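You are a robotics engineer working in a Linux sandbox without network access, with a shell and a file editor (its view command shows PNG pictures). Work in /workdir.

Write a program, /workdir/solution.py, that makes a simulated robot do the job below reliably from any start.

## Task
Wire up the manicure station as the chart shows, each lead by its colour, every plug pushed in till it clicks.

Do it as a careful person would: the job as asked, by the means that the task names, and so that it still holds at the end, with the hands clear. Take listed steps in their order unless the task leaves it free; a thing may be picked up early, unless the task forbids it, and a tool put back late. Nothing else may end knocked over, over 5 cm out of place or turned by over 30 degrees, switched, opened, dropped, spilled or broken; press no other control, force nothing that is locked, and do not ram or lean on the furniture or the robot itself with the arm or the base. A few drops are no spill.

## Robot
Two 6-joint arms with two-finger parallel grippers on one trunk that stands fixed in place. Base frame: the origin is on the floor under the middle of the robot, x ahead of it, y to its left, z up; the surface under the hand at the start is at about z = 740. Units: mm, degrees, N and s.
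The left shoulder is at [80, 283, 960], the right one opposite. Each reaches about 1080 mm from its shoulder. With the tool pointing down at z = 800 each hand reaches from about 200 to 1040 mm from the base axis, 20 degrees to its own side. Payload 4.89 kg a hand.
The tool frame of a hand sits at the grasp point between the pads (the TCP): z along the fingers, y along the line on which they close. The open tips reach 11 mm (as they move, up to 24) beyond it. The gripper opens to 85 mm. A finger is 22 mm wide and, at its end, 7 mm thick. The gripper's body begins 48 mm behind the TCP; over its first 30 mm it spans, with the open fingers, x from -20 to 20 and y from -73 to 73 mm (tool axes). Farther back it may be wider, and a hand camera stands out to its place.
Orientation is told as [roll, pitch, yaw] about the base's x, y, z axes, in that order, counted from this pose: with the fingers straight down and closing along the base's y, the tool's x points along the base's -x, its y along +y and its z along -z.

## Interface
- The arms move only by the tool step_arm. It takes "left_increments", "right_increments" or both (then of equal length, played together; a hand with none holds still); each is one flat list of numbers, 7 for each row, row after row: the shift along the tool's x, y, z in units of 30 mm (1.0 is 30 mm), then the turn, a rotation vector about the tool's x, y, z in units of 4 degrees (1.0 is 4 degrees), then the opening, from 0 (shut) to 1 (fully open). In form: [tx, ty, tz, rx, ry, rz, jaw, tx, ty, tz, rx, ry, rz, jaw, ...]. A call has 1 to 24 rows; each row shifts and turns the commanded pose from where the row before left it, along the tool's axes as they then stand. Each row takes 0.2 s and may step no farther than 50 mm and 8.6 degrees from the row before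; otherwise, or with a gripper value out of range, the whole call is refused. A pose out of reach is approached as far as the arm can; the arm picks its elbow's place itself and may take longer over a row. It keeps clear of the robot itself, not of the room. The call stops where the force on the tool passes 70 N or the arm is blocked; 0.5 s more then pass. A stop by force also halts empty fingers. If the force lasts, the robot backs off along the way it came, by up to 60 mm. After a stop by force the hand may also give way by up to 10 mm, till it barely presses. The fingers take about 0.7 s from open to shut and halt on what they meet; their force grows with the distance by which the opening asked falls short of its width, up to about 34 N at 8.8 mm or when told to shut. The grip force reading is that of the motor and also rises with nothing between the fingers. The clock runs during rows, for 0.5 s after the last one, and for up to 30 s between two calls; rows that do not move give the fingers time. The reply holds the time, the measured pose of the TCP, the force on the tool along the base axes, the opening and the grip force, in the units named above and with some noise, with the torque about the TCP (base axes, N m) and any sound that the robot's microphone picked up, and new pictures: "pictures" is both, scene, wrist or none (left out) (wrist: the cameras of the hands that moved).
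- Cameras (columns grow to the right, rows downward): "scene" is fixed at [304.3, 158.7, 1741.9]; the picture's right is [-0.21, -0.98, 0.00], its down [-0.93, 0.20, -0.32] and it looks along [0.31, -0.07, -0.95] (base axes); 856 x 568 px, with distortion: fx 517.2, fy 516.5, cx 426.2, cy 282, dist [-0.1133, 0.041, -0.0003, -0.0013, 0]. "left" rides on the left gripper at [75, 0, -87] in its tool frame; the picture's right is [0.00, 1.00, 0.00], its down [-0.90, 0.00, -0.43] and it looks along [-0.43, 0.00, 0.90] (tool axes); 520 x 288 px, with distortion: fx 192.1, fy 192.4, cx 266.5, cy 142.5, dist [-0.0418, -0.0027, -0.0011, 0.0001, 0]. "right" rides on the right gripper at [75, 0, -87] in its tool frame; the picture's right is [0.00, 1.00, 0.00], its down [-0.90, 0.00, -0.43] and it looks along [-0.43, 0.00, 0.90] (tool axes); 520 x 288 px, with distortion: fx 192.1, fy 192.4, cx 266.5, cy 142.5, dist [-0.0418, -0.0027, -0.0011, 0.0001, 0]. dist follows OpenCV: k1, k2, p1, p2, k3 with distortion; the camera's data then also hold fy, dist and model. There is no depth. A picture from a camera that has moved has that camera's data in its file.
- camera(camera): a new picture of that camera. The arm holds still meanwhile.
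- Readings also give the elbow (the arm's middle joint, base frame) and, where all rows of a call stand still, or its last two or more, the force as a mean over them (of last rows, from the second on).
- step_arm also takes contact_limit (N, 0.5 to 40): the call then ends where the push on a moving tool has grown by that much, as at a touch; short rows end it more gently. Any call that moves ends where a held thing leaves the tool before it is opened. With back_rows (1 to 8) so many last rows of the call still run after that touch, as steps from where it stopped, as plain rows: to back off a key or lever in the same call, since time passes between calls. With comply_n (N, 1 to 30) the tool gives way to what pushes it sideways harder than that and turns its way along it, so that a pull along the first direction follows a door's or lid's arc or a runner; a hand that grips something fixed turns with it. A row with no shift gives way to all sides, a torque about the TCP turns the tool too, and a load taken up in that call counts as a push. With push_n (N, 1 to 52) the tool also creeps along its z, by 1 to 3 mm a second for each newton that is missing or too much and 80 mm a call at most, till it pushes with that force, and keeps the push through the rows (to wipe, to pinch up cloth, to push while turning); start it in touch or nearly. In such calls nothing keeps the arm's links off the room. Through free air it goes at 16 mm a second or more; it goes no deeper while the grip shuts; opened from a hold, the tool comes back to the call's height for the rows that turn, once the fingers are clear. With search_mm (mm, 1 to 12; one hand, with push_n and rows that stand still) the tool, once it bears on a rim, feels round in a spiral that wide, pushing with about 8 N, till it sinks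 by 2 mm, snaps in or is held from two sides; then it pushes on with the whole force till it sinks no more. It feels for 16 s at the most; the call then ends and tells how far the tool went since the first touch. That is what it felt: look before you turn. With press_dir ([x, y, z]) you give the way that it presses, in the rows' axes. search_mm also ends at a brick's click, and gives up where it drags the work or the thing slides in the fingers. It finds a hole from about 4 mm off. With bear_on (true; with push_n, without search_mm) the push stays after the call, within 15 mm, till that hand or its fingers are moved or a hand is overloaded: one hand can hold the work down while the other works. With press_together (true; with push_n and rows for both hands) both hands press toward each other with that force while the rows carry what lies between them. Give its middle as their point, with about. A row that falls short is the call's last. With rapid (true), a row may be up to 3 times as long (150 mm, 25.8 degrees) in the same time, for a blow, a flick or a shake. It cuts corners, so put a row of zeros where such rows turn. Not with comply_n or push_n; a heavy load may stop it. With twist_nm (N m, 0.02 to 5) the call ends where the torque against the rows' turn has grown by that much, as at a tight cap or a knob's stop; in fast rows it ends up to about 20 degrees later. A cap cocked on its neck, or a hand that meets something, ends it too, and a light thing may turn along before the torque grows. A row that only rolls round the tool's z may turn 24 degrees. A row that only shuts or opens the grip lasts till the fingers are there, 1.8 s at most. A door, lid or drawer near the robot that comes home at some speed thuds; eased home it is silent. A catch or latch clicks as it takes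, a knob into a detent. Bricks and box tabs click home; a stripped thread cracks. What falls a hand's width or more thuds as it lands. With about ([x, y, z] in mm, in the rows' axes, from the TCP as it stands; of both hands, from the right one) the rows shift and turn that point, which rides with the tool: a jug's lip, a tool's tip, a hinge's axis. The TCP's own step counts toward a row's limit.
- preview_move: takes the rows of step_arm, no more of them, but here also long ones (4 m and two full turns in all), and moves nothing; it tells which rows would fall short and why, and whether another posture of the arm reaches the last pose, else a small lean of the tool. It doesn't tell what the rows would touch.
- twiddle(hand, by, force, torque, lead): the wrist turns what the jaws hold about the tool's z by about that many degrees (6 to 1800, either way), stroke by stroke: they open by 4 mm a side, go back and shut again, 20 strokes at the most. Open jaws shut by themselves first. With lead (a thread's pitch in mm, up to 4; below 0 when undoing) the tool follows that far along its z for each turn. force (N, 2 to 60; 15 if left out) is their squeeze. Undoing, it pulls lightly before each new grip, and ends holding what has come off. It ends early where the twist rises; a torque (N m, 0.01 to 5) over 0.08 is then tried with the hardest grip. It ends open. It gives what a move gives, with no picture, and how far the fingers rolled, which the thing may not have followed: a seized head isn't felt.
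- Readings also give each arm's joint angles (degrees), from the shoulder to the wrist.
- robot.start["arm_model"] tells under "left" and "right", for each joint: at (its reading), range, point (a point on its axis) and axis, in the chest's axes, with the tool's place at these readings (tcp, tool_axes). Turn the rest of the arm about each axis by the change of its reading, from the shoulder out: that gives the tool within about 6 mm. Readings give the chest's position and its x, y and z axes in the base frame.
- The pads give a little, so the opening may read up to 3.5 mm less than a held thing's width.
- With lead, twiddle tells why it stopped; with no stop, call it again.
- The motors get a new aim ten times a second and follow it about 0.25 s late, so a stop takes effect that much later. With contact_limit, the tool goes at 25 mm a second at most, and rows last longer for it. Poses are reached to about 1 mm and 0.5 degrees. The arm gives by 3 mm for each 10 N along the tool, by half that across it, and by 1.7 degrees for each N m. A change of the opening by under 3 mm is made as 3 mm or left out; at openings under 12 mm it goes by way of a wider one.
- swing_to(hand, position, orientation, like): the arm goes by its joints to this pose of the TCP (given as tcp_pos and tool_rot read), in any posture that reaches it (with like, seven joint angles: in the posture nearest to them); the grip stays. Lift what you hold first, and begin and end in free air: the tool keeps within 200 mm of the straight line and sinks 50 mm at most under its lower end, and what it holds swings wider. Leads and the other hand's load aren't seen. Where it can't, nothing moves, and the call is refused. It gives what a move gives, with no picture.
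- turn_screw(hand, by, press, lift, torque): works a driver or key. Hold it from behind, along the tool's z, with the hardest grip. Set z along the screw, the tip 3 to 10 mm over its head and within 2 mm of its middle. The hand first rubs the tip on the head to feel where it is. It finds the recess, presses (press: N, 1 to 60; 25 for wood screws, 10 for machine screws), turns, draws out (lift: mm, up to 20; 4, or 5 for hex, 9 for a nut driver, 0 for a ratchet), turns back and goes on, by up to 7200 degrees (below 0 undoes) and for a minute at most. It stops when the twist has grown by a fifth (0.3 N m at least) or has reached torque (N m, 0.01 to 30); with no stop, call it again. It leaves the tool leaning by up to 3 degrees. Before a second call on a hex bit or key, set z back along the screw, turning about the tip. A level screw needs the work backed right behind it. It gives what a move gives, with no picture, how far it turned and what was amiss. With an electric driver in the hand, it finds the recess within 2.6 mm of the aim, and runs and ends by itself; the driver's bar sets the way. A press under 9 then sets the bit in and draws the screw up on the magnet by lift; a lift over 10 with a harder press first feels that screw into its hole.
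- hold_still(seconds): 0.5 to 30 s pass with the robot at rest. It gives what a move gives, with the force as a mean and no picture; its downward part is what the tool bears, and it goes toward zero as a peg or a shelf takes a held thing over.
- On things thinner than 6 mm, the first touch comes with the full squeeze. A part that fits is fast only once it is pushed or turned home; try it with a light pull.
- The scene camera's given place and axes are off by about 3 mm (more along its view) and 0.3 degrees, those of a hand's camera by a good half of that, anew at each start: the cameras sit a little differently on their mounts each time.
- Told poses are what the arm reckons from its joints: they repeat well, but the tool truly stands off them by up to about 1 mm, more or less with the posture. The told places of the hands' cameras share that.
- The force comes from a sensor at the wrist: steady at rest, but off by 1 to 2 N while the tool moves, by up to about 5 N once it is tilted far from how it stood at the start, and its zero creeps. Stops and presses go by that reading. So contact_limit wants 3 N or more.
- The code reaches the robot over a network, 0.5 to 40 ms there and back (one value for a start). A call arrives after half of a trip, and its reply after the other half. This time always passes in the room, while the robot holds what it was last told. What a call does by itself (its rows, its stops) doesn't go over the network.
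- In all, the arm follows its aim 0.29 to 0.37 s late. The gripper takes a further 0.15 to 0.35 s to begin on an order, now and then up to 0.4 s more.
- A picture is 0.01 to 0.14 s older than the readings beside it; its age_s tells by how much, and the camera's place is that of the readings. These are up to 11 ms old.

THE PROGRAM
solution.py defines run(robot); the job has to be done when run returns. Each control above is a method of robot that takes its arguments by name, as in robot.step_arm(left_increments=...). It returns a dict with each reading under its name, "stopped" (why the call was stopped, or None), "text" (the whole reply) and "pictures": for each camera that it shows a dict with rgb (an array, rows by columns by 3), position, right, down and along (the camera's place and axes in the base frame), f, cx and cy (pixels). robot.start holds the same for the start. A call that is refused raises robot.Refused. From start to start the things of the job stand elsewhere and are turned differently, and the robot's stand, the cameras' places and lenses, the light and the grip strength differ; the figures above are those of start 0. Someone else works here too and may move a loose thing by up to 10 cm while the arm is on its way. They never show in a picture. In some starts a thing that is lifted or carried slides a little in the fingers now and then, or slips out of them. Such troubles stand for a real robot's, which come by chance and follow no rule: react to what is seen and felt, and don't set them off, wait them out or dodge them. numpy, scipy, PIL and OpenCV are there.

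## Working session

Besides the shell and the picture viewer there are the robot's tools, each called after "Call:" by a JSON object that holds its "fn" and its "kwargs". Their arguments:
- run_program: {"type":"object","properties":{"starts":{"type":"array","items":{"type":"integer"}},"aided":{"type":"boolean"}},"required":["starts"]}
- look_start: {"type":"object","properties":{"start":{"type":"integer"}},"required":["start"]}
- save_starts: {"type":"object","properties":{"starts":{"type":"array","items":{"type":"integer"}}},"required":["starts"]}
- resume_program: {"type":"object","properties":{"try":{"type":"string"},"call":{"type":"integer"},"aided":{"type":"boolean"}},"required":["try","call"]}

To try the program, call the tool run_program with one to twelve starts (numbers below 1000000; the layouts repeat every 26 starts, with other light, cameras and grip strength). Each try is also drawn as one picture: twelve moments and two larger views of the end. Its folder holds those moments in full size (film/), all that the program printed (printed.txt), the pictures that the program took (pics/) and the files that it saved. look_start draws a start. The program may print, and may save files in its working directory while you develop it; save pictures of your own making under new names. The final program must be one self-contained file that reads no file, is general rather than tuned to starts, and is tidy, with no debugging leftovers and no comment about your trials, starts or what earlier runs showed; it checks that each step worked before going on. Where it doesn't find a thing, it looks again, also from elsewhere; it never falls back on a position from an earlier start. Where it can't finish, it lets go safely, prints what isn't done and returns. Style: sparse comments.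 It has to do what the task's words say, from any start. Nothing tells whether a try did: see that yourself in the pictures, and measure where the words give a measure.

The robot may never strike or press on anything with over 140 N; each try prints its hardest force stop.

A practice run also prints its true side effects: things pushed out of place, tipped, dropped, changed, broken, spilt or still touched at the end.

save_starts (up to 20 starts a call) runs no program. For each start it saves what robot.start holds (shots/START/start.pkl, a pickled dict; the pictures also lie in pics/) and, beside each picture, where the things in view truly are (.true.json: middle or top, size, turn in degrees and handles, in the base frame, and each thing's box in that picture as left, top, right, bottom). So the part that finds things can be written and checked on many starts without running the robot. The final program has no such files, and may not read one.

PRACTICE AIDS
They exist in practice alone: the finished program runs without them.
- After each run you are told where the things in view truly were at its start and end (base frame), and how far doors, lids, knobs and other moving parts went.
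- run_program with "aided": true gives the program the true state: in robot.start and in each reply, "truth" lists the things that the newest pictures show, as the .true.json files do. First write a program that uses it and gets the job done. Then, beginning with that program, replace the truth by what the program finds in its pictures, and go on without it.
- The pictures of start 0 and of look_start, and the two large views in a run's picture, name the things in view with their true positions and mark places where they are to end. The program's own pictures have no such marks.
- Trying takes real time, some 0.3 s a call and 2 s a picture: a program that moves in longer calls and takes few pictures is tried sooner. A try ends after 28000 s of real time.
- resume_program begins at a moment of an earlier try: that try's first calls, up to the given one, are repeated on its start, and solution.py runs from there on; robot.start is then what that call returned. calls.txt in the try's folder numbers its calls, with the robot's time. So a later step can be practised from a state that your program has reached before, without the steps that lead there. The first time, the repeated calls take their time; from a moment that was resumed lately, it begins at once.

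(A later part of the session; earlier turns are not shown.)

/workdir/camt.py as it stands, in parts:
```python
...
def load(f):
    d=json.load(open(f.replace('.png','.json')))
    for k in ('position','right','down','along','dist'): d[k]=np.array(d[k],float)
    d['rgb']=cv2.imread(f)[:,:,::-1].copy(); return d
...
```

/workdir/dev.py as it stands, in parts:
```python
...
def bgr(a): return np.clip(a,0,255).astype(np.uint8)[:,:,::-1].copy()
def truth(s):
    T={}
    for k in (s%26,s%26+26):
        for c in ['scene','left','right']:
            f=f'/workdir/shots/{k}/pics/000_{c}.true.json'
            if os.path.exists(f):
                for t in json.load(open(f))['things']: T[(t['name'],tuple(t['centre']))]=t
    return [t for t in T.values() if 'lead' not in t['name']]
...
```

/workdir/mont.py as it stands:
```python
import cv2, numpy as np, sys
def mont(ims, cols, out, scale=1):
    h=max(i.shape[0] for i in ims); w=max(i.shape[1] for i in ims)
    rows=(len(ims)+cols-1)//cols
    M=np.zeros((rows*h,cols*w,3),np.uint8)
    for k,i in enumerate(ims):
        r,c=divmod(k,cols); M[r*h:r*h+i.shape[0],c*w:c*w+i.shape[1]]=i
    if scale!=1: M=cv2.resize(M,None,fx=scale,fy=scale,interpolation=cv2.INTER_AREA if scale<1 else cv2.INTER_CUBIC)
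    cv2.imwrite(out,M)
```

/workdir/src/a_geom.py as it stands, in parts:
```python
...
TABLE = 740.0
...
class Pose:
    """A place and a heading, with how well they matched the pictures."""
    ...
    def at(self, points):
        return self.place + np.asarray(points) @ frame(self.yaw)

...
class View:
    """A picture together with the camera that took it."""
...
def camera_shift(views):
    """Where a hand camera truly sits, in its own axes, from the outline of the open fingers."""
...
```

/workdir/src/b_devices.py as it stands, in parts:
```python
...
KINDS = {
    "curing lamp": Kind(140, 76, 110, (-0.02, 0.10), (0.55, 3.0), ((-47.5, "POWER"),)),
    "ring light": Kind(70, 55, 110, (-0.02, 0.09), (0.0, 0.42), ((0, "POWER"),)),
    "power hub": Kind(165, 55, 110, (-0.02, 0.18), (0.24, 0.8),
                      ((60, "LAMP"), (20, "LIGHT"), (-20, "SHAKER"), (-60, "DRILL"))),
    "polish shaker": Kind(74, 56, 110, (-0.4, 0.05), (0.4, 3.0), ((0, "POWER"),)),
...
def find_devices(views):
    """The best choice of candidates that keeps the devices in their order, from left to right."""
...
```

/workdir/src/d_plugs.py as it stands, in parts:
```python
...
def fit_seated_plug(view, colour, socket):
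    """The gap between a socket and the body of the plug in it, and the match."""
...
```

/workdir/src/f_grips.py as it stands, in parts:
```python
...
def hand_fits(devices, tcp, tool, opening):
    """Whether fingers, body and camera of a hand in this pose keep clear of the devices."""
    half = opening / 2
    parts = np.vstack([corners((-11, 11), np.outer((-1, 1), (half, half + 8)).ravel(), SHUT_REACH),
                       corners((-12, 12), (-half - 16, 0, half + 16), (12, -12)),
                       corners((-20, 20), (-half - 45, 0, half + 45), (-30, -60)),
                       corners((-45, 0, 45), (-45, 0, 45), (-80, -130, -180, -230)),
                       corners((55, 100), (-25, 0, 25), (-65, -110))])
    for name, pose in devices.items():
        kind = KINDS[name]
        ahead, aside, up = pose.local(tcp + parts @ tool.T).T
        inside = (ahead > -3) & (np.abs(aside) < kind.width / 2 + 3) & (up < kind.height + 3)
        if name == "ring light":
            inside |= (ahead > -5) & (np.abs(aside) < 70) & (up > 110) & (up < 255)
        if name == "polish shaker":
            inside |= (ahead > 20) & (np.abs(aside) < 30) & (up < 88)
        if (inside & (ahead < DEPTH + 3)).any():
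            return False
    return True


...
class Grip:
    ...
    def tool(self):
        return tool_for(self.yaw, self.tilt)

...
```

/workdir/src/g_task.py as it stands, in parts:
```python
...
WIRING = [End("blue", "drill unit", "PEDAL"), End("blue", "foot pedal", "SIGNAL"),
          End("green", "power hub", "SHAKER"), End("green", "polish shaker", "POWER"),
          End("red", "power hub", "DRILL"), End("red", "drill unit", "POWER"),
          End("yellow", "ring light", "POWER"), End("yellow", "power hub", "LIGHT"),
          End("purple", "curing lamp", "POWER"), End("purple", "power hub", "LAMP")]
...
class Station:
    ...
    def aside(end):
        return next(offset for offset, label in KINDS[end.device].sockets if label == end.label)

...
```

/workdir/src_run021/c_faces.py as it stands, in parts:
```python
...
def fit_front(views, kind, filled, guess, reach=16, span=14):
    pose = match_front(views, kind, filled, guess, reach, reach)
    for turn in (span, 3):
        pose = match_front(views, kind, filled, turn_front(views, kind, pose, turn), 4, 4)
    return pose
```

Call:
{"fn": "run_program", "kwargs": {"starts": [120,121,122,123,124,125,126,127,128,129,130,131]}}

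```text
start 120: the program ran to its end; ended at 581 s after 381 calls; force stops 0; side effects: none; picture: runs/022_start120/film.png
truly, at the start (base frame, mm): purple lead middle [679.0, 148.0, 744.0]; purple plug middle [795.0, 170.0, 746.0], turned -99.0 degrees; purple plug middle [783.0, 91.0, 746.0], turned -99.0 degrees; yellow lead middle [626.0, 239.0, 743.0]; yellow plug middle [743.0, 251.0, 746.0], turned -102.0 degrees; yellow plug middle [723.0, 166.0, 746.0], turned -106.0 degrees; green lead middle [644.0, -260.0, 743.0]; green plug middle [725.0, -174.0, 746.0], turned -64.0 degrees; green plug middle [760.0, -245.0, 746.0], turned -63.0 degrees; red lead middle [662.0, 30.0, 743.0]; red plug middle [778.0, 52.0, 746.0], turned -99.0 degrees; red plug middle [765.0, -27.0, 746.0], turned -99.0 degrees; blue lead middle [601.0, -353.0, 744.0]; blue plug middle [728.0, -332.0, 747.0], turned -99.0 degrees; blue plug middle [715.0, -411.0, 746.0], turned -99.0 degrees; drill unit middle [888.0, -308.0, 770.0], turned -92.0 degrees
truly, at the end (base frame, mm): purple lead middle [732.0, 138.0, 754.0]; purple plug middle [836.0, 237.0, 770.0], turned -91.0 degrees; purple plug middle [836.0, 47.0, 770.0], turned -90.0 degrees; yellow lead middle [727.0, 72.0, 753.0]; yellow plug middle [836.0, 145.0, 770.0], turned -90.0 degrees; yellow plug middle [835.0, 7.0, 770.0], turned -90.0 degrees; green lead middle [727.0, -95.0, 753.0]; green plug middle [836.0, -33.0, 770.0], turned -90.0 degrees; green plug middle [836.0, -156.0, 770.0], turned -90.0 degrees; red lead middle [734.0, -181.0, 755.0]; red plug middle [836.0, -73.0, 770.0], turned -90.0 degrees; red plug middle [837.0, -281.0, 770.0], turned -90.0 degrees; blue lead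 middle [726.0, -388.0, 758.0]; blue plug middle [846.0, -337.0, 770.0], turned -90.0 degrees; blue plug middle [847.0, -441.0, 770.0], turned -70.0 degrees; mini curing lamp middle [905.0, 285.0, 778.0], turned -90.0 degrees

start 121: the program ran to its end; ended at 601 s after 378 calls; force stops 0; side effects: none; picture: runs/022_start121/film.png
truly, at the start (base frame, mm): purple lead middle [611.0, 270.0, 743.0]; purple plug middle [727.0, 295.0, 746.0], turned -98.0 degrees; purple plug middle [716.0, 215.0, 746.0], turned -98.0 degrees; yellow lead middle [660.0, 419.0, 743.0]; yellow plug middle [769.0, 466.0, 746.0], turned -86.0 degrees; yellow plug middle [774.0, 386.0, 746.0], turned -86.0 degrees; green lead middle [647.0, -54.0, 743.0]; green plug middle [753.0, -1.0, 746.0], turned -83.0 degrees; green plug middle [762.0, -80.0, 746.0], turned -83.0 degrees; red lead middle [667.0, 167.0, 743.0]; red plug middle [783.0, 205.0, 746.0], turned -96.0 degrees; red plug middle [774.0, 126.0, 746.0], turned -96.0 degrees; blue lead middle [609.0, -238.0, 743.0]; blue plug middle [722.0, -179.0, 746.0], turned -80.0 degrees; blue plug middle [736.0, -258.0, 746.0], turned -80.0 degrees; mini curing lamp middle [885.0, 444.0, 778.0], turned -85.0 degrees
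truly, at the end (base frame, mm): purple lead middle [735.0, 297.0, 754.0]; purple plug middle [836.0, 406.0, 770.0], turned -90.0 degrees; purple plug middle [836.0, 194.0, 770.0], turned -90.0 degrees; yellow lead middle [729.0, 219.0, 753.0]; yellow plug middle [837.0, 295.0, 770.0], turned -90.0 degrees; yellow plug middle [837.0, 154.0, 770.0], turned -90.0 degrees; green lead middle [728.0, 44.0, 753.0]; green plug middle [836.0, 114.0, 770.0], turned -90.0 degrees; green plug middle [836.0, -24.0, 770.0], turned -90.0 degrees; red lead middle [732.0, -30.0, 754.0]; red plug middle [835.0, 74.0, 770.0], turned -90.0 degrees; red plug middle [837.0, -117.0, 770.0], turned -90.0 degrees; blue lead middle [727.0, -224.0, 754.0]; blue plug middle [847.0, -173.0, 770.0], turned -90.0 degrees; blue plug middle [847.0, -272.0, 770.0], turned -90.0 degrees; desk ring light middle [906.0, 295.0, 861.0], turned -90.0 degrees

start 122: the program ran to its end; ended at 772 s after 493 calls; force stops 0; side effects: none; picture: runs/022_start122/film.png
truly, at the start (base frame, mm): purple lead middle [686.0, 199.0, 743.0]; purple plug middle [804.0, 195.0, 746.0], turned -112.0 degrees; purple plug middle [775.0, 121.0, 746.0], turned -112.0 degrees; yellow lead middle [641.0, 376.0, 743.0]; yellow plug middle [758.0, 369.0, 746.0], turned -113.0 degrees; yellow plug middle [727.0, 295.0, 746.0], turned -113.0 degrees; green lead middle [597.0, -179.0, 743.0]; green plug middle [694.0, -115.0, 746.0], turned -77.0 degrees; green plug middle [716.0, -192.0, 746.0], turned -77.0 degrees; red lead middle [623.0, -40.0, 743.0]; red plug middle [713.0, 37.0, 746.0], turned -70.0 degrees; red plug middle [741.0, -38.0, 746.0], turned -70.0 degrees; blue lead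 middle [582.0, -230.0, 745.0]; blue plug middle [705.0, -265.0, 747.0], turned -123.0 degrees; blue plug middle [660.0, -330.0, 746.0], turned -122.0 degrees; desk ring light middle [905.0, 195.0, 861.0], turned -90.0 degrees
truly, at the end (base frame, mm): purple lead middle [733.0, 194.0, 754.0]; purple plug middle [835.0, 299.0, 770.0], turned -89.0 degrees; purple plug middle [837.0, 100.0, 770.0], turned -90.0 degrees; yellow lead middle [728.0, 122.0, 753.0]; yellow plug middle [836.0, 194.0, 770.0], turned -90.0 degrees; yellow plug middle [837.0, 60.0, 770.0], turned -90.0 degrees; green lead middle [727.0, -45.0, 753.0]; green plug middle [836.0, 20.0, 770.0], turned -89.0 degrees; green plug middle [836.0, -107.0, 770.0], turned -90.0 degrees; red lead middle [735.0, -129.0, 754.0]; red plug middle [836.0, -20.0, 770.0], turned -90.0 degrees; red plug middle [837.0, -228.0, 770.0], turned -91.0 degrees; blue lead middle [727.0, -325.0, 754.0]; blue plug middle [847.0, -284.0, 770.0], turned -90.0 degrees; blue plug middle [847.0, -372.0, 770.0], turned -90.0 degrees; mini curing lamp middle [905.0, 347.0, 778.0], turned -89.0 degrees

start 123: the program ran to its end; ended at 686 s after 440 calls; force stops 0; side effects: none; picture: runs/022_start123/film.png
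truly, at the start (base frame, mm): purple lead middle [732.0, 101.0, 743.0]; purple plug middle [850.0, 96.0, 746.0], turned -112.0 degrees; purple plug middle [820.0, 22.0, 746.0], turned -112.0 degrees; yellow lead middle [596.0, 171.0, 741.0]; yellow plug middle [709.0, 204.0, 746.0], turned -93.0 degrees; yellow plug middle [705.0, 124.0, 747.0], turned -93.0 degrees; green lead middle [719.0, -112.0, 743.0]; green plug middle [838.0, -105.0, 746.0], turned -108.0 degrees; green plug middle [812.0, -182.0, 746.0], turned -102.0 degrees; red lead middle [695.0, -82.0, 744.0]; red plug middle [810.0, -62.0, 746.0], turned -97.0 degrees; red plug middle [800.0, -138.0, 746.0], turned -102.0 degrees; blue lead middle [679.0, -305.0, 743.0]; blue plug middle [796.0, -252.0, 746.0], turned -84.0 degrees; blue plug middle [804.0, -332.0, 746.0], turned -84.0 degrees
truly, at the end (base frame, mm): purple lead middle [782.0, 90.0, 759.0]; purple plug middle [885.0, 0.0, 769.0], turned 90.0 degrees; purple plug middle [886.0, 189.0, 770.0], turned 89.0 degrees; yellow lead middle [778.0, 24.0, 755.0]; yellow plug middle [886.0, -40.0, 770.0], turned 134.0 degrees; yellow plug middle [887.0, 95.0, 770.0], turned 90.0 degrees; green lead middle [777.0, -147.0, 753.0]; green plug middle [886.0, -80.0, 770.0], turned -89.0 degrees; green plug middle [885.0, -211.0, 770.0], turned -90.0 degrees; red lead middle [782.0, -220.0, 754.0]; red plug middle [886.0, -120.0, 770.0], turned -90.0 degrees; red plug middle [887.0, -310.0, 770.0], turned -91.0 degrees; blue lead middle [776.0, -419.0, 754.0]; blue plug middle [896.0, -366.0, 770.0], turned -90.0 degrees; blue plug middle [897.0, -475.0, 770.0], turned -90.0 degrees

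start 124: the program ran to its end; ended at 561 s after 356 calls; force stops 0; side effects: none; picture: runs/022_start124/film.png
truly, at the start (base frame, mm): purple lead middle [596.0, 220.0, 743.0]; purple plug middle [682.0, 300.0, 746.0], turned -67.0 degrees; purple plug middle [714.0, 226.0, 746.0], turned -67.0 degrees; yellow lead middle [613.0, 373.0, 743.0]; yellow plug middle [715.0, 432.0, 746.0], turned -80.0 degrees; yellow plug middle [730.0, 354.0, 746.0], turned -80.0 degrees; green lead middle [537.0, -6.0, 743.0]; green plug middle [655.0, 2.0, 746.0], turned -106.0 degrees; green plug middle [633.0, -75.0, 746.0], turned -106.0 degrees; red lead middle [605.0, 70.0, 743.0]; red plug middle [705.0, 98.0, 746.0], turned -79.0 degrees; red plug middle [721.0, 20.0, 746.0], turned -79.0 degrees; blue lead middle [576.0, -239.0, 743.0]; blue plug middle [685.0, -172.0, 746.0], turned -77.0 degrees; blue plug middle [704.0, -250.0, 746.0], turned -77.0 degrees; desk ring light middle [855.0, 295.0, 861.0], turned -90.0 degrees
truly, at the end (base frame, mm): purple lead middle [681.0, 290.0, 754.0]; purple plug middle [786.0, 388.0, 770.0], turned -91.0 degrees; purple plug middle [785.0, 200.0, 770.0], turned -90.0 degrees; yellow lead middle [678.0, 221.0, 753.0]; yellow plug middle [786.0, 295.0, 770.0], turned -90.0 degrees; yellow plug middle [786.0, 160.0, 770.0], turned -90.0 degrees; green lead middle [678.0, 51.0, 753.0]; green plug middle [787.0, 120.0, 770.0], turned -90.0 degrees; green plug middle [787.0, -20.0, 770.0], turned -90.0 degrees; red lead middle [682.0, -6.0, 755.0]; red plug middle [787.0, 80.0, 770.0], turned -90.0 degrees; red plug middle [786.0, -106.0, 770.0], turned -90.0 degrees; blue lead middle [677.0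, -218.0, 754.0]; blue plug middle [797.0, -162.0, 770.0], turned -90.0 degrees; blue plug middle [797.0, -271.0, 770.0], turned -90.0 degrees; desk ring light middle [856.0, 295.0, 861.0], turned -90.0 degrees

start 125: the program ran to its end; ended at 701 s after 436 calls; force stops 0; side effects: none; picture: runs/022_start125/film.png
truly, at the start (base frame, mm): purple lead middle [670.0, 71.0, 743.0]; purple plug middle [786.0, 94.0, 746.0], turned -99.0 degrees; purple plug middle [774.0, 15.0, 746.0], turned -99.0 degrees; yellow lead middle [632.0, 117.0, 744.0]; yellow plug middle [749.0, 134.0, 746.0], turned -101.0 degrees; yellow plug middle [734.0, 56.0, 746.0], turned -101.0 degrees; green lead middle [646.0, -282.0, 743.0]; green plug middle [750.0, -227.0, 746.0], turned -82.0 degrees; green plug middle [761.0, -307.0, 746.0], turned -82.0 degrees; red lead middle [644.0, -87.0, 743.0]; red plug middle [762.0, -99.0, 746.0], turned -116.0 degrees; red plug middle [727.0, -171.0, 746.0], turned -116.0 degrees; blue lead middle [573.0, -395.0, 742.0]; blue plug middle [696.0, -363.0, 746.0], turned -94.0 degrees; blue plug middle [691.0, -443.0, 746.0], turned -94.0 degrees; drill unit middle [892.0, -352.0, 770.0], turned -97.0 degrees
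truly, at the end (base frame, mm): purple lead middle [733.0, 85.0, 753.0]; purple plug middle [836.0, 188.0, 770.0], turned -90.0 degrees; purple plug middle [835.0, -11.0, 769.0], turned -90.0 degrees; yellow lead middle [728.0, 16.0, 753.0]; yellow plug middle [835.0, 95.0, 769.0], turned -90.0 degrees; yellow plug middle [836.0, -51.0, 770.0], turned -90.0 degrees; green lead middle [728.0, -159.0, 753.0]; green plug middle [836.0, -92.0, 770.0], turned -89.0 degrees; green plug middle [837.0, -221.0, 770.0], turned -90.0 degrees; red lead middle [733.0, -236.0, 754.0]; red plug middle [836.0, -132.0, 770.0], turned -90.0 degrees; red plug middle [836.0, -330.0, 770.0], turned -90.0 degrees; blue lead middle [726.0, -431.0, 754.0]; blue plug middle [847.0, -386.0, 770.0], turned -90.0 degrees; blue plug middle [845.0, -472.0, 770.0], turned -90.0 degrees; mini curing lamp middle [906.0, 235.0, 778.0], turned -90.0 degrees
Setback: the foot pedal is not where it was

start 126: the program ran to its end; ended at 691 s after 433 calls; force stops 0; side effects: none; picture: runs/022_start126/film.png
truly, at the start (base frame, mm): purple lead middle [681.0, 128.0, 743.0]; purple plug middle [760.0, 212.0, 746.0], turned -63.0 degrees; purple plug middle [800.0, 145.0, 747.0], turned -65.0 degrees; yellow lead middle [691.0, 338.0, 743.0]; yellow plug middle [779.0, 417.0, 746.0], turned -68.0 degrees; yellow plug middle [809.0, 342.0, 746.0], turned -68.0 degrees; green lead middle [686.0, -151.0, 744.0]; green plug middle [778.0, -77.0, 746.0], turned -71.0 degrees; green plug middle [805.0, -153.0, 746.0], turned -71.0 degrees; red lead middle [718.0, 97.0, 744.0]; red plug middle [846.0, 93.0, 746.0], turned -103.0 degrees; red plug middle [797.0, 18.0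, 746.0], turned -113.0 degrees; blue lead middle [684.0, -215.0, 743.0]; blue plug middle [810.0, -200.0, 747.0], turned -103.0 degrees; blue plug middle [796.0, -279.0, 746.0], turned -101.0 degrees; mini curing lamp middle [936.0, 387.0, 778.0], turned -90.0 degrees
truly, at the end (base frame, mm): purple lead middle [783.0, 241.0, 754.0]; purple plug middle [886.0, 343.0, 770.0], turned -90.0 degrees; purple plug middle [886.0, 149.0, 770.0], turned -90.0 degrees; yellow lead middle [778.0, 173.0, 753.0]; yellow plug middle [887.0, 245.0, 770.0], turned -90.0 degrees; yellow plug middle [886.0, 109.0, 770.0], turned -90.0 degrees; green lead middle [777.0, 8.0, 753.0]; green plug middle [885.0, 69.0, 770.0], turned -90.0 degrees; green plug middle [886.0, -52.0, 770.0], turned -90.0 degrees; red lead middle [782.0, -69.0, 758.0]; red plug middle [887.0, -156.0, 770.0], turned 89.0 degrees; red plug middle [887.0, 29.0, 770.0], turned 90.0 degrees; blue lead middle [776.0, -262.0, 754.0]; blue plug middle [897.0, -212.0, 770.0], turned -90.0 degrees; blue plug middle [896.0, -321.0, 770.0], turned -90.0 degrees

start 127: the program ran to its end; ended at 632 s after 392 calls; force stops 0; side effects: none; picture: runs/022_start127/film.png
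truly, at the start (base frame, mm): purple lead middle [576.0, 35.0, 744.0]; purple plug middle [687.0, 72.0, 746.0], turned -90.0 degrees; purple plug middle [688.0, -7.0, 746.0], turned -94.0 degrees; yellow lead middle [601.0, 267.0, 743.0]; yellow plug middle [709.0, 315.0, 746.0], turned -86.0 degrees; yellow plug middle [715.0, 235.0, 746.0], turned -86.0 degrees; green lead middle [598.0, -200.0, 743.0]; green plug middle [703.0, -145.0, 746.0], turned -82.0 degrees; green plug middle [714.0, -224.0, 746.0], turned -82.0 degrees; red lead middle [609.0, 7.0, 743.0]; red plug middle [723.0, 28.0, 746.0], turned -99.0 degrees; red plug middle [713.0, -52.0, 746.0], turned -97.0 degrees; blue lead middle [596.0, -400.0, 743.0]; blue plug middle [680.0, -304.0, 746.0], turned -60.0 degrees; blue plug middle [721.0, -373.0, 746.0], turned -60.0 degrees; mini curing lamp middle [855.0, 335.0, 778.0], turned -90.0 degrees
truly, at the end (base frame, mm): purple lead middle [683.0, 187.0, 754.0]; purple plug middle [787.0, 288.0, 770.0], turned -90.0 degrees; purple plug middle [787.0, 93.0, 770.0], turned -90.0 degrees; yellow lead middle [678.0, 120.0, 753.0]; yellow plug middle [787.0, 195.0, 770.0], turned -90.0 degrees; yellow plug middle [787.0, 53.0, 770.0], turned -90.0 degrees; green lead middle [678.0, -52.0, 753.0]; green plug middle [787.0, 13.0, 770.0], turned -90.0 degrees; green plug middle [787.0, -115.0, 770.0], turned -90.0 degrees; red lead middle [681.0, -121.0, 754.0]; red plug middle [785.0, -27.0, 770.0], turned -90.0 degrees; red plug middle [787.0, -205.0, 770.0], turned -90.0 degrees; blue lead middle [676.0, -324.0, 753.0]; blue plug middle [796.0, -262.0, 770.0], turned -90.0 degrees; blue plug middle [796.0, -387.0, 770.0], turned -90.0 degrees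; mini curing lamp middle [856.0, 335.0, 778.0], turned -90.0 degrees

start 128: the program ran to its end; ended at 651 s after 404 calls; force stops 0; side effects: none; picture: runs/022_start128/film.png
truly, at the start (base frame, mm): purple lead middle [650.0, 167.0, 743.0]; purple plug middle [757.0, 216.0, 746.0], turned -85.0 degrees; purple plug middle [764.0, 136.0, 746.0], turned -85.0 degrees; yellow lead middle [662.0, 385.0, 743.0]; yellow plug middle [780.0, 379.0, 746.0], turned -112.0 degrees; yellow plug middle [750.0, 305.0, 746.0], turned -112.0 degrees; green lead middle [717.0, -87.0, 743.0]; green plug middle [835.0, -82.0, 746.0], turned -107.0 degrees; green plug middle [811.0, -158.0, 746.0], turned -107.0 degrees; red lead middle [683.0, 44.0, 743.0]; red plug middle [791.0, 93.0, 746.0], turned -86.0 degrees; red plug middle [797.0, 13.0, 746.0], turned -86.0 degrees; blue lead middle [595.0, -272.0, 741.0]; blue plug middle [688.0, -184.0, 746.0], turned -65.0 degrees; blue plug middle [722.0, -257.0, 746.0], turned -65.0 degrees; desk ring light middle [955.0, 245.0, 861.0], turned -90.0 degrees
truly, at the end (base frame, mm): purple lead middle [783.0, 246.0, 754.0]; purple plug middle [885.0, 352.0, 770.0], turned -89.0 degrees; purple plug middle [887.0, 150.0, 770.0], turned -90.0 degrees; yellow lead middle [777.0, 173.0, 753.0]; yellow plug middle [886.0, 245.0, 770.0], turned -90.0 degrees; yellow plug middle [886.0, 110.0, 770.0], turned -90.0 degrees; green lead middle [777.0, 5.0, 753.0]; green plug middle [885.0, 70.0, 770.0], turned -89.0 degrees; green plug middle [887.0, -56.0, 770.0], turned -90.0 degrees; red lead middle [785.0, -81.0, 755.0]; red plug middle [886.0, 30.0, 770.0], turned -90.0 degrees; red plug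 middle [886.0, -183.0, 770.0], turned -91.0 degrees; blue lead middle [776.0, -289.0, 754.0]; blue plug middle [896.0, -240.0, 770.0], turned -90.0 degrees; blue plug middle [897.0, -323.0, 770.0], turned -90.0 degrees
Setback: the foot pedal is not where it was

start 129: the program ran to its end; ended at 670 s after 416 calls; force stops 0; side effects: none; picture: runs/022_start129/film.png
truly, at the start (base frame, mm): purple lead middle [480.0, 157.0, 743.0]; purple plug middle [596.0, 196.0, 746.0], turned -92.0 degrees; purple plug middle [587.0, 117.0, 747.0], turned -88.0 degrees; yellow lead middle [585.0, 338.0, 743.0]; yellow plug middle [697.0, 376.0, 746.0], turned -91.0 degrees; yellow plug middle [695.0, 296.0, 746.0], turned -91.0 degrees; green lead middle [462.0, 52.0, 744.0]; green plug middle [572.0, 85.0, 746.0], turned -98.0 degrees; green plug middle [572.0, 4.0, 747.0], turned -89.0 degrees; red lead middle [566.0, -16.0, 743.0]; red plug middle [652.0, 65.0, 746.0], turned -67.0 degrees; red plug middle [684.0, -9.0, 746.0], turned -67.0 degrees; blue lead middle [516.0, -171.0, 743.0]; blue plug middle [631.0, -113.0, 746.0], turned -81.0 degrees; blue plug middle [643.0, -192.0, 746.0], turned -81.0 degrees; mini curing lamp middle [805.0, 435.0, 778.0], turned -90.0 degrees
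truly, at the end (base frame, mm): purple lead middle [633.0, 289.0, 754.0]; purple plug middle [737.0, 389.0, 770.0], turned -90.0 degrees; purple plug middle [737.0, 198.0, 770.0], turned -90.0 degrees; yellow lead middle [628.0, 222.0, 753.0]; yellow plug middle [736.0, 295.0, 770.0], turned -90.0 degrees; yellow plug middle [736.0, 158.0, 770.0], turned -90.0 degrees; green lead middle [649.0, 48.0, 757.0]; green plug middle [737.0, 118.0, 770.0], turned 91.0 degrees; green plug middle [737.0, -17.0, 770.0], turned 90.0 degrees; red lead middle [633.0, -24.0, 755.0]; red plug middle [737.0, 78.0, 770.0], turned -89.0 degrees; red plug middle [736.0, -117.0, 770.0], turned -90.0 degrees; blue lead middle [627.0, -230.0, 753.0]; blue plug middle [747.0, -173.0, 770.0], turned -90.0 degrees; blue plug middle [747.0, -282.0, 770.0], turned -90.0 degrees; desk ring light middle [806.0, 295.0, 861.0], turned -90.0 degrees

start 130: the program ran to its end; ended at 639 s after 411 calls; force stops 0; side effects: none; picture: runs/022_start130/film.png
truly, at the start (base frame, mm): purple lead middle [502.0, 138.0, 743.0]; purple plug middle [593.0, 213.0, 746.0], turned -70.0 degrees; purple plug middle [620.0, 138.0, 746.0], turned -70.0 degrees; yellow lead middle [465.0, 298.0, 742.0]; yellow plug middle [565.0, 361.0, 746.0], turned -78.0 degrees; yellow plug middle [582.0, 283.0, 746.0], turned -78.0 degrees; green lead middle [466.0, 9.0, 742.0]; green plug middle [579.0, 38.0, 747.0], turned -96.0 degrees; green plug middle [575.0, -42.0, 746.0], turned -96.0 degrees; red lead middle [561.0, 15.0, 743.0]; red plug middle [676.0, 44.0, 746.0], turned -96.0 degrees; red plug middle [668.0, -35.0, 746.0], turned -95.0 degrees; blue lead middle [525.0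, -191.0, 743.0]; blue plug middle [651.0, -171.0, 746.0], turned -99.0 degrees; blue plug middle [639.0, -250.0, 746.0], turned -99.0 degrees; desk ring light middle [805.0, 245.0, 861.0], turned -90.0 degrees
truly, at the end (base frame, mm): purple lead middle [632.0, 239.0, 754.0]; purple plug middle [737.0, 339.0, 770.0], turned -90.0 degrees; purple plug middle [736.0, 148.0, 770.0], turned -91.0 degrees; yellow lead middle [628.0, 171.0, 753.0]; yellow plug middle [736.0, 245.0, 770.0], turned -90.0 degrees; yellow plug middle [736.0, 108.0, 770.0], turned -90.0 degrees; green lead middle [628.0, 1.0, 753.0]; green plug middle [736.0, 67.0, 770.0], turned -89.0 degrees; green plug middle [737.0, -65.0, 770.0], turned -90.0 degrees; red lead middle [633.0, -76.0, 754.0]; red plug middle [736.0, 27.0, 770.0], turned -90.0 degrees; red plug middle [736.0, -169.0, 770.0], turned -90.0 degrees; blue lead middle [626.0, -283.0, 754.0]; blue plug middle [746.0, -225.0, 770.0], turned -90.0 degrees; blue plug middle [746.0, -337.0, 770.0], turned -90.0 degrees; desk ring light middle [806.0, 245.0, 861.0], turned -90.0 degrees

start 131: the program ran to its end; ended at 716 s after 454 calls; force stops 0; side effects: none; picture: runs/022_start131/film.png
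truly, at the start (base frame, mm): purple lead middle [575.0, 114.0, 742.0]; purple plug middle [689.0, 145.0, 746.0], turned -95.0 degrees; purple plug middle [682.0, 65.0, 746.0], turned -95.0 degrees; yellow lead middle [620.0, 403.0, 743.0]; yellow plug middle [735.0, 378.0, 746.0], turned -122.0 degrees; yellow plug middle [693.0, 310.0, 746.0], turned -122.0 degrees; green lead middle [598.0, -84.0, 743.0]; green plug middle [711.0, -49.0, 746.0], turned -92.0 degrees; green plug middle [708.0, -129.0, 746.0], turned -92.0 degrees; red lead middle [666.0, 116.0, 747.0]; red plug middle [754.0, 190.0, 746.0], turned -67.0 degrees; red plug middle [785.0, 117.0, 746.0], turned -67.0 degrees; blue lead middle [649.0, -296.0, 743.0]; blue plug middle [763.0, -238.0, 746.0], turned -81.0 degrees; blue plug middle [775.0, -317.0, 746.0], turned -81.0 degrees; desk ring light middle [905.0, 245.0, 861.0], turned -90.0 degrees
truly, at the end (base frame, mm): purple lead middle [810.0, 255.0, 755.0]; purple plug middle [972.0, 308.0, 770.0], turned -89.0 degrees; purple plug middle [835.0, 150.0, 770.0], turned -90.0 degrees; yellow lead middle [728.0, 173.0, 752.0]; yellow plug middle [837.0, 245.0, 770.0], turned -90.0 degrees; yellow plug middle [836.0, 109.0, 770.0], turned -90.0 degrees; green lead middle [727.0, 5.0, 753.0]; green plug middle [835.0, 69.0, 770.0], turned -89.0 degrees; green plug middle [836.0, -58.0, 770.0], turned -90.0 degrees; red lead middle [731.0, -67.0, 757.0]; red plug middle [837.0, 29.0, 770.0], turned -90.0 degrees; red plug middle [837.0, -154.0, 770.0], turned -90.0 degrees; blue lead middle [727.0, -263.0, 754.0]; blue plug middle [847.0, -210.0, 770.0], turned -90.0 degrees; blue plug middle [847.0, -319.0, 770.0], turned -90.0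 degrees; desk ring light middle [906.0, 245.0, 861.0], turned -90.0 degrees
```

```bash
cd /workdir; ls runs/022_start120 runs/022_start120/film; ls runs/022_start120/pics | wc -l; ls runs/022_start120/pics | tail -16; cat runs/022_start125/printed.txt; cat camt.py; python - <<'P'
import glob,cv2,re
from mont import mont
ims=[]
for s,ks in ((120,(-1,-2,-4)),(123,(-4,-5,-6))):
    fs=sorted(glob.glob(f'runs/022_start{s}/pics/*.png'))
    for k in ks:
        i=cv2.imread(fs[k])[::-1,::-1].copy(); cv2.putText(i,fs[k][9:],(3,280),0,.4,(255,255,255)); ims.append(i)
mont(ims,3,'v/a.png',1)
P
```

```text
runs/022_start120:
calls.txt
film
film.png
pics
printed.txt
solution.py

runs/022_start120/film:
00_0s.png
01_27s.png
02_63s.png
03_85s.png
04_111s.png
05_140s.png
06_195s.png
07_242s.png
08_300s.png
09_372s.png
10_513s.png
11_581s.png
180
396_left.json
396_left.png
406_left.json
406_left.png
417_left.json
417_left.png
419_left.json
419_left.png
421_right.json
421_right.png
424_right.json
424_right.png
426_right.json
426_right.png
428_right.json
428_right.png
Setback: the foot pedal is not where it was
import numpy as np, cv2, json, glob
from mont import mont
def load(f):
    d=json.load(open(f.replace('.png','.json')))
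    for k in ('position','right','down','along','dist'): d[k]=np.array(d[k],float)
    d['rgb']=cv2.imread(f)[:,:,::-1].copy(); return d
def proj(c,P):
    P=np.asarray(P,float); q=(P-c['position'])@np.array([c['right'],c['down'],c['along']]).T
    x=q[...,0]/q[...,2]; y=q[...,1]/q[...,2]; k1,k2,p1,p2,k3=c['dist']; r=x*x+y*y
    g=1+k1*r+k2*r*r+k3*r**3
    return np.stack([c['f']*(x*g+2*p1*x*y+p2*(r+2*x*x))+c['cx'],c['fy']*(y*g+p1*(r+2*y*y)+2*p2*x*y)+c['cy']],-1)
def ray(c,uv):
    K=np.array([[c['f'],0,c['cx']],[0,c['fy'],c['cy']],[0,0,1]])
    x,y=cv2.undistortPoints(np.array([[uv]],float),K,c['dist'])[0,0]
    d=x*c['right']+y*c['down']+c['along']; return d/np.linalg.norm(d)
def tri(obs):
    A=np.zeros((3,3));b=np.zeros(3)
    for c,uv in obs:
        d=ray(c,uv);M=np.eye(3)-np.outer(d,d);A+=M;b+=M@c['position']
    P=np.linalg.solve(A,b); return P,[(proj(c,P)-uv).round(1) for c,uv in obs]
def rect(c,o,eu,ev,us,vs):
    P=np.array(o)+us[None,:,None]*np.array(eu)+vs[:,None,None]*np.array(ev)
    uv=proj(c,P).astype(np.float32)
    return cv2.remap(c['rgb'],uv[...,0],uv[...,1],cv2.INTER_CUBIC)
```

View /workdir/v/a.png

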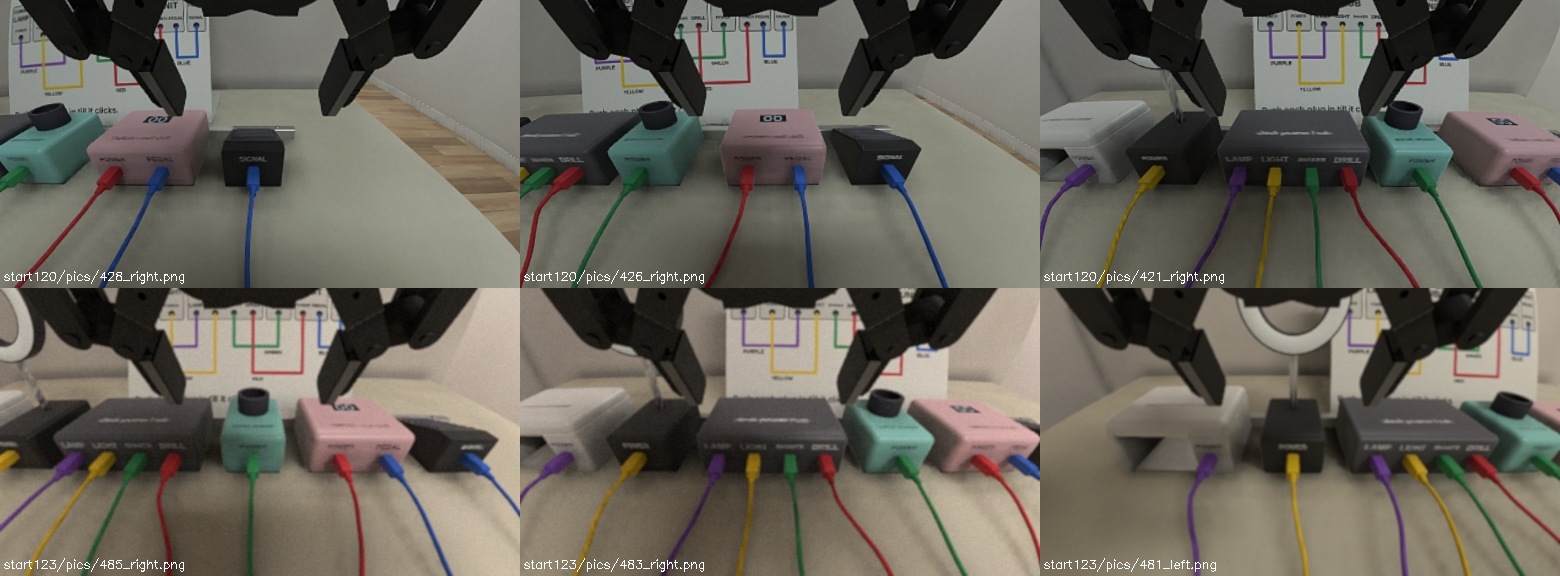

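```bash
cd /workdir && cat > unaided.py <<'P'
# offline views from an unaided run's pictures (hand pose recovered from the camera's)
from dev import *
CAM=np.array([[0,1,0],[-0.9026,0,-0.4305],[-0.4305,0,0.9026]])
def uview(f,opening=85.,shift=(0,0,0)):
    p=load(f); ax=np.array([p[k] for k in ('right','down','along')]); tool=ax.T@CAM
    return View(p,p['position']-tool@[75,0,-87],tool,opening,shift)
def upics(d): return [f for f in sorted(glob.glob(d+'/pics/*.png')) if not os.path.basename(f).startswith('000')]
P
python - <<'P'
from unaided import *
ims=[]
for s in (125,128):
    fs=upics(f'runs/022_start{s}'); print(s,[os.path.basename(f)[:5] for f in fs])
    names=[int(os.path.basename(f)[:3]) for f in fs]
    k=[i for i in range(6,len(fs)-5) if names[i]==names[i+1] and names[i+2]==names[i+3]==names[i]+1+ (names[i+2]-names[i]-1) and names[i+2]-names[i]<=2 and names[i+4]==names[i+5]]
    print(k)
    for f in fs[k[0]-3:k[0]]:
        v=uview(f); print(f,v.tcp); i=bgr(v.rgb)[::-1,::-1].copy(); cv2.putText(i,f[9:],(3,280),0,.4,(255,255,255)); ims.append(i)
    for part in (fs[:6],fs[k[0]:k[0]+6]):
        V=[uview(f) for f in part]; p=find_devices(V)['foot pedal']; print(p,fit_front(V,KINDS['foot pedal'],[],p,reach=12))
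    print([ (t['centre'],t['yaw']) for t in truth(s) if 'pedal' in t['name']])
mont(ims,3,'v/a.png',1)
P
```

```text
125 ['001_l', '001_r', '002_l', '002_r', '003_l', '003_r', '007_r', '018_r', '023_r', '032_r', '035_r', '045_r', '047_l', '047_r', '050_l', '053_l', '054_l', '075_l', '075_r', '078_l', '081_l', '101_l', '101_r', '103_r', '106_r', '107_r', '127_l', '127_r', '130_r', '132_r', '150_l', '150_r', '153_r', '155_r', '156_r', '157_r', '167_r', '183_r', '185_r', '186_r', '196_r', '210_l', '210_r', '212_r', '213_r', '215_r', '216_r', '225_r', '237_r', '239_r', '240_r', '249_r', '260_l', '260_r', '262_r', '264_r', '265_r', '275_r', '287_r', '289_r', '290_r', '301_r', '313_l', '313_r', '315_l', '317_l', '319_r', '320_r', '328_r', '341_l', '343_l', '344_l', '356_l', '366_l', '366_r', '368_l', '371_l', '372_l', '382_l', '394_l', '396_l', '397_l', '407_l', '421_l', '423_l', '425_r', '427_r', '429_r', '432_r', '433_l', '433_r', '434_l', '434_r', '435_l', '435_r', '437_l', '438_l', '457_l', '459_l', '461_l', '463_r', '465_r', '467_r', '470_r', '471_l', '471_r', '472_l', '472_r', '473_l', '473_r', '475_l', '477_l', '479_r', '480_r', '482_r', '485_r', '487_r']
[89, 104]
runs/022_start125/pics/427_right.png [ 792.5 -221.4  878.8]
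runs/022_start125/pics/429_right.png [ 793.6 -358.6  878.5]
runs/022_start125/pics/432_right.png [ 792.1 -472.7  877.7]
<846.0,-473.0 12.0 s0.67> <851.6,-473.6 0.1 s0.76>
<831.0,-464.0 -12.0 s0.69> <838.4,-452.7 -29.0 s0.21>
[]
128 ['001_l', '001_r', '002_l', '002_r', '003_l', '003_r', '007_l', '016_l', '026_l', '030_r', '039_r', '043_r', '053_r', '057_r', '058_l', '058_r', '059_l', '059_r', '061_l', '061_r', '062_l', '062_r', '065_l', '068_l', '089_l', '089_r', '092_l', '094_l', '114_l', '114_r', '117_l', '119_l', '139_l', '139_r', '142_r', '143_r', '145_r', '163_l', '163_r', '166_r', '168_r', '169_r', '178_r', '193_r', '194_r', '196_r', '197_r', '208_r', '225_l', '225_r', '227_r', '229_l', '230_l', '239_l', '252_r', '254_r', '255_r', '266_r', '267_r', '277_l', '277_r', '280_l', '282_r', '283_r', '284_r', '293_r', '306_l', '308_l', '309_l', '311_l', '320_l', '334_l', '334_r', '336_l', '338_l', '339_l', '349_l', '360_l', '362_l', '364_l', '374_l', '386_l', '386_r', '388_l', '390_l', '391_l', '402_l', '413_l', '415_l', '416_l', '427_l', '439_l', '441_l', '443_l', '446_r', '448_r', '449_r', '451_r']
[14, 16]
runs/022_start128/pics/043_right.png [ 829.7 -188.4  879.4]
runs/022_start128/pics/053_right.png [ 842.8 -211.1  879.1]
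runs/022_start128/pics/057_right.png [ 808.6 -324.8  878.6]
<867.0,-323.0 3.0 s0.56> <876.1,-328.2 -0.4 s0.18>
<897.0,-323.0 3.0 s0.75> <898.6,-322.7 0.4 s0.65>
[]
```

View /workdir/v/a.png

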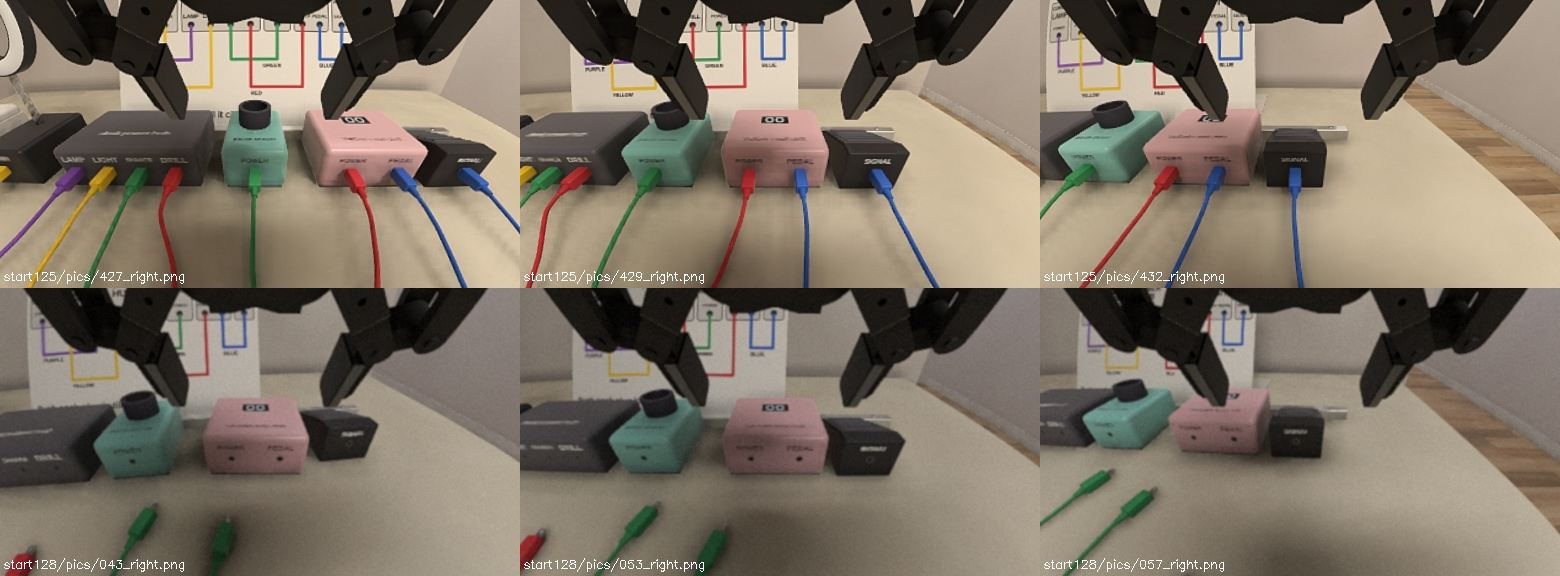

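```bash
cd /workdir && python - <<'P'
from unaided import *
d='runs/022_start125'
fs=upics(d)
sh={h:camera_shift([uview(f) for f in fs[:6] if h in f]) for h in ('left','right')}; print(sh)
Y={'curing lamp':235,'ring light':95,'power hub':-71,'polish shaker':-221,'drill unit':-358,'foot pedal':-472}
ims=[]
for n,name in ((421,'curing lamp'),(423,'ring light'),(425,'power hub'),(432,'foot pedal'),(437,'ring light'),(438,'ring light'),(457,'curing lamp'),(459,'curing lamp'),(461,'ring light'),(470,'foot pedal'),(487,'foot pedal')):
    f=glob.glob(f'{d}/pics/{n}_*.png')[0]; v=uview(f,shift=sh['left' if 'left' in f else 'right'])
    k=KINDS[name]; p=fit_front([v],k,[l for _,l in k.sockets],Pose(np.array([851.,Y[name],TABLE]),0.))
    g=[(e.colour,*np.round(fit_seated_plug(v,e.colour,Pose(p.at([0,Station.aside(e),30]),p.yaw)),2)) for e in WIRING if e.device==name]
    print(n,v.tcp,name,p,[(a,float(b),float(c)) for a,b,c in g])
    if n in (423,437,457,461,470,487):
        i=bgr(v.rgb)[::-1,::-1].copy(); cv2.putText(i,f[9:],(3,280),0,.4,(255,255,255)); ims.append(i)
mont(ims,3,'v/a.png',1)
P
sed -n 395,425p runs/022_start125/calls.txt | tr '\n' ';'
```

```text
{'left': array([-0.3, -0.7,  3.1]), 'right': array([0.9, 1.3, 1.8])}
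421 [790.6 187.5 879.1] curing lamp <852.7,241.1 -1.0 s0.61> [('purple', 2.93, 0.0)]
423 [791.2  93.  879.8] ring light <852.5,93.8 0.5 s0.92> [('yellow', 1.33, 0.89)]
425 [791.1 -72.5 878.8] power hub <851.7,-72.0 0.0 s0.86> [('green', 2.7, 0.98), ('red', 0.83, 0.99), ('yellow', 1.65, 0.96), ('purple', 2.65, 0.98)]
432 [ 792.1 -472.7  877.7] foot pedal <851.3,-472.6 -0.4 s0.92> [('blue', 1.93, 0.95)]
437 [791.5 187.2 880.2] ring light <851.6,94.6 2.4 s0.89> [('yellow', 0.72, 0.94)]
438 [790.5 193.8 880.3] ring light <852.6,94.2 -0.1 s0.90> [('yellow', 1.34, 0.95)]
457 [790.8 187.6 879.9] curing lamp <852.7,235.6 -1.0 s0.63> [('purple', 1.94, 0.98)]
459 [791.  189.5 880.6] curing lamp <852.8,235.7 -1.0 s0.55> [('purple', 1.66, 0.98)]
461 [791.6  93.9 879.9] ring light <851.7,93.8 0.7 s0.92> [('yellow', 0.64, 0.9)]
470 [ 772.3 -454.7  877.8] foot pedal <851.1,-472.2 0.5 s0.93> [('blue', 1.87, 0.98)]
487 [ 794.4 -473.2  878.4] foot pedal <851.0,-472.6 0.8 s0.91> [('blue', 1.61, 0.95)]
395 624.2 s step_arm;396 625.2 s step_arm;397 626.2 s step_arm;398 627.2 s step_arm;399 628.3 s step_arm;400 629.3 s step_arm;401 630.3 s step_arm;402 631.3 s step_arm;403 632.1 s step_arm;404 634.2 s step_arm;405 635.2 s step_arm;406 636.5 s step_arm;407 638.3 s step_arm;408 639.7 s step_arm;409 640.9 s step_arm;410 642.3 s step_arm;411 643.5 s step_arm;412 646.7 s step_arm;413 647.9 s step_arm;414 650.7 s step_arm;415 652.7 s step_arm;416 654.3 s step_arm;417 655.5 s step_arm;418 657.9 s step_arm;419 660.0 s step_arm;420 663.0 s step_arm;421 664.7 s step_arm;422 667.2 s step_arm;423 676.7 s step_arm;424 678.0 s step_arm;425 679.4 s step_arm;
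```

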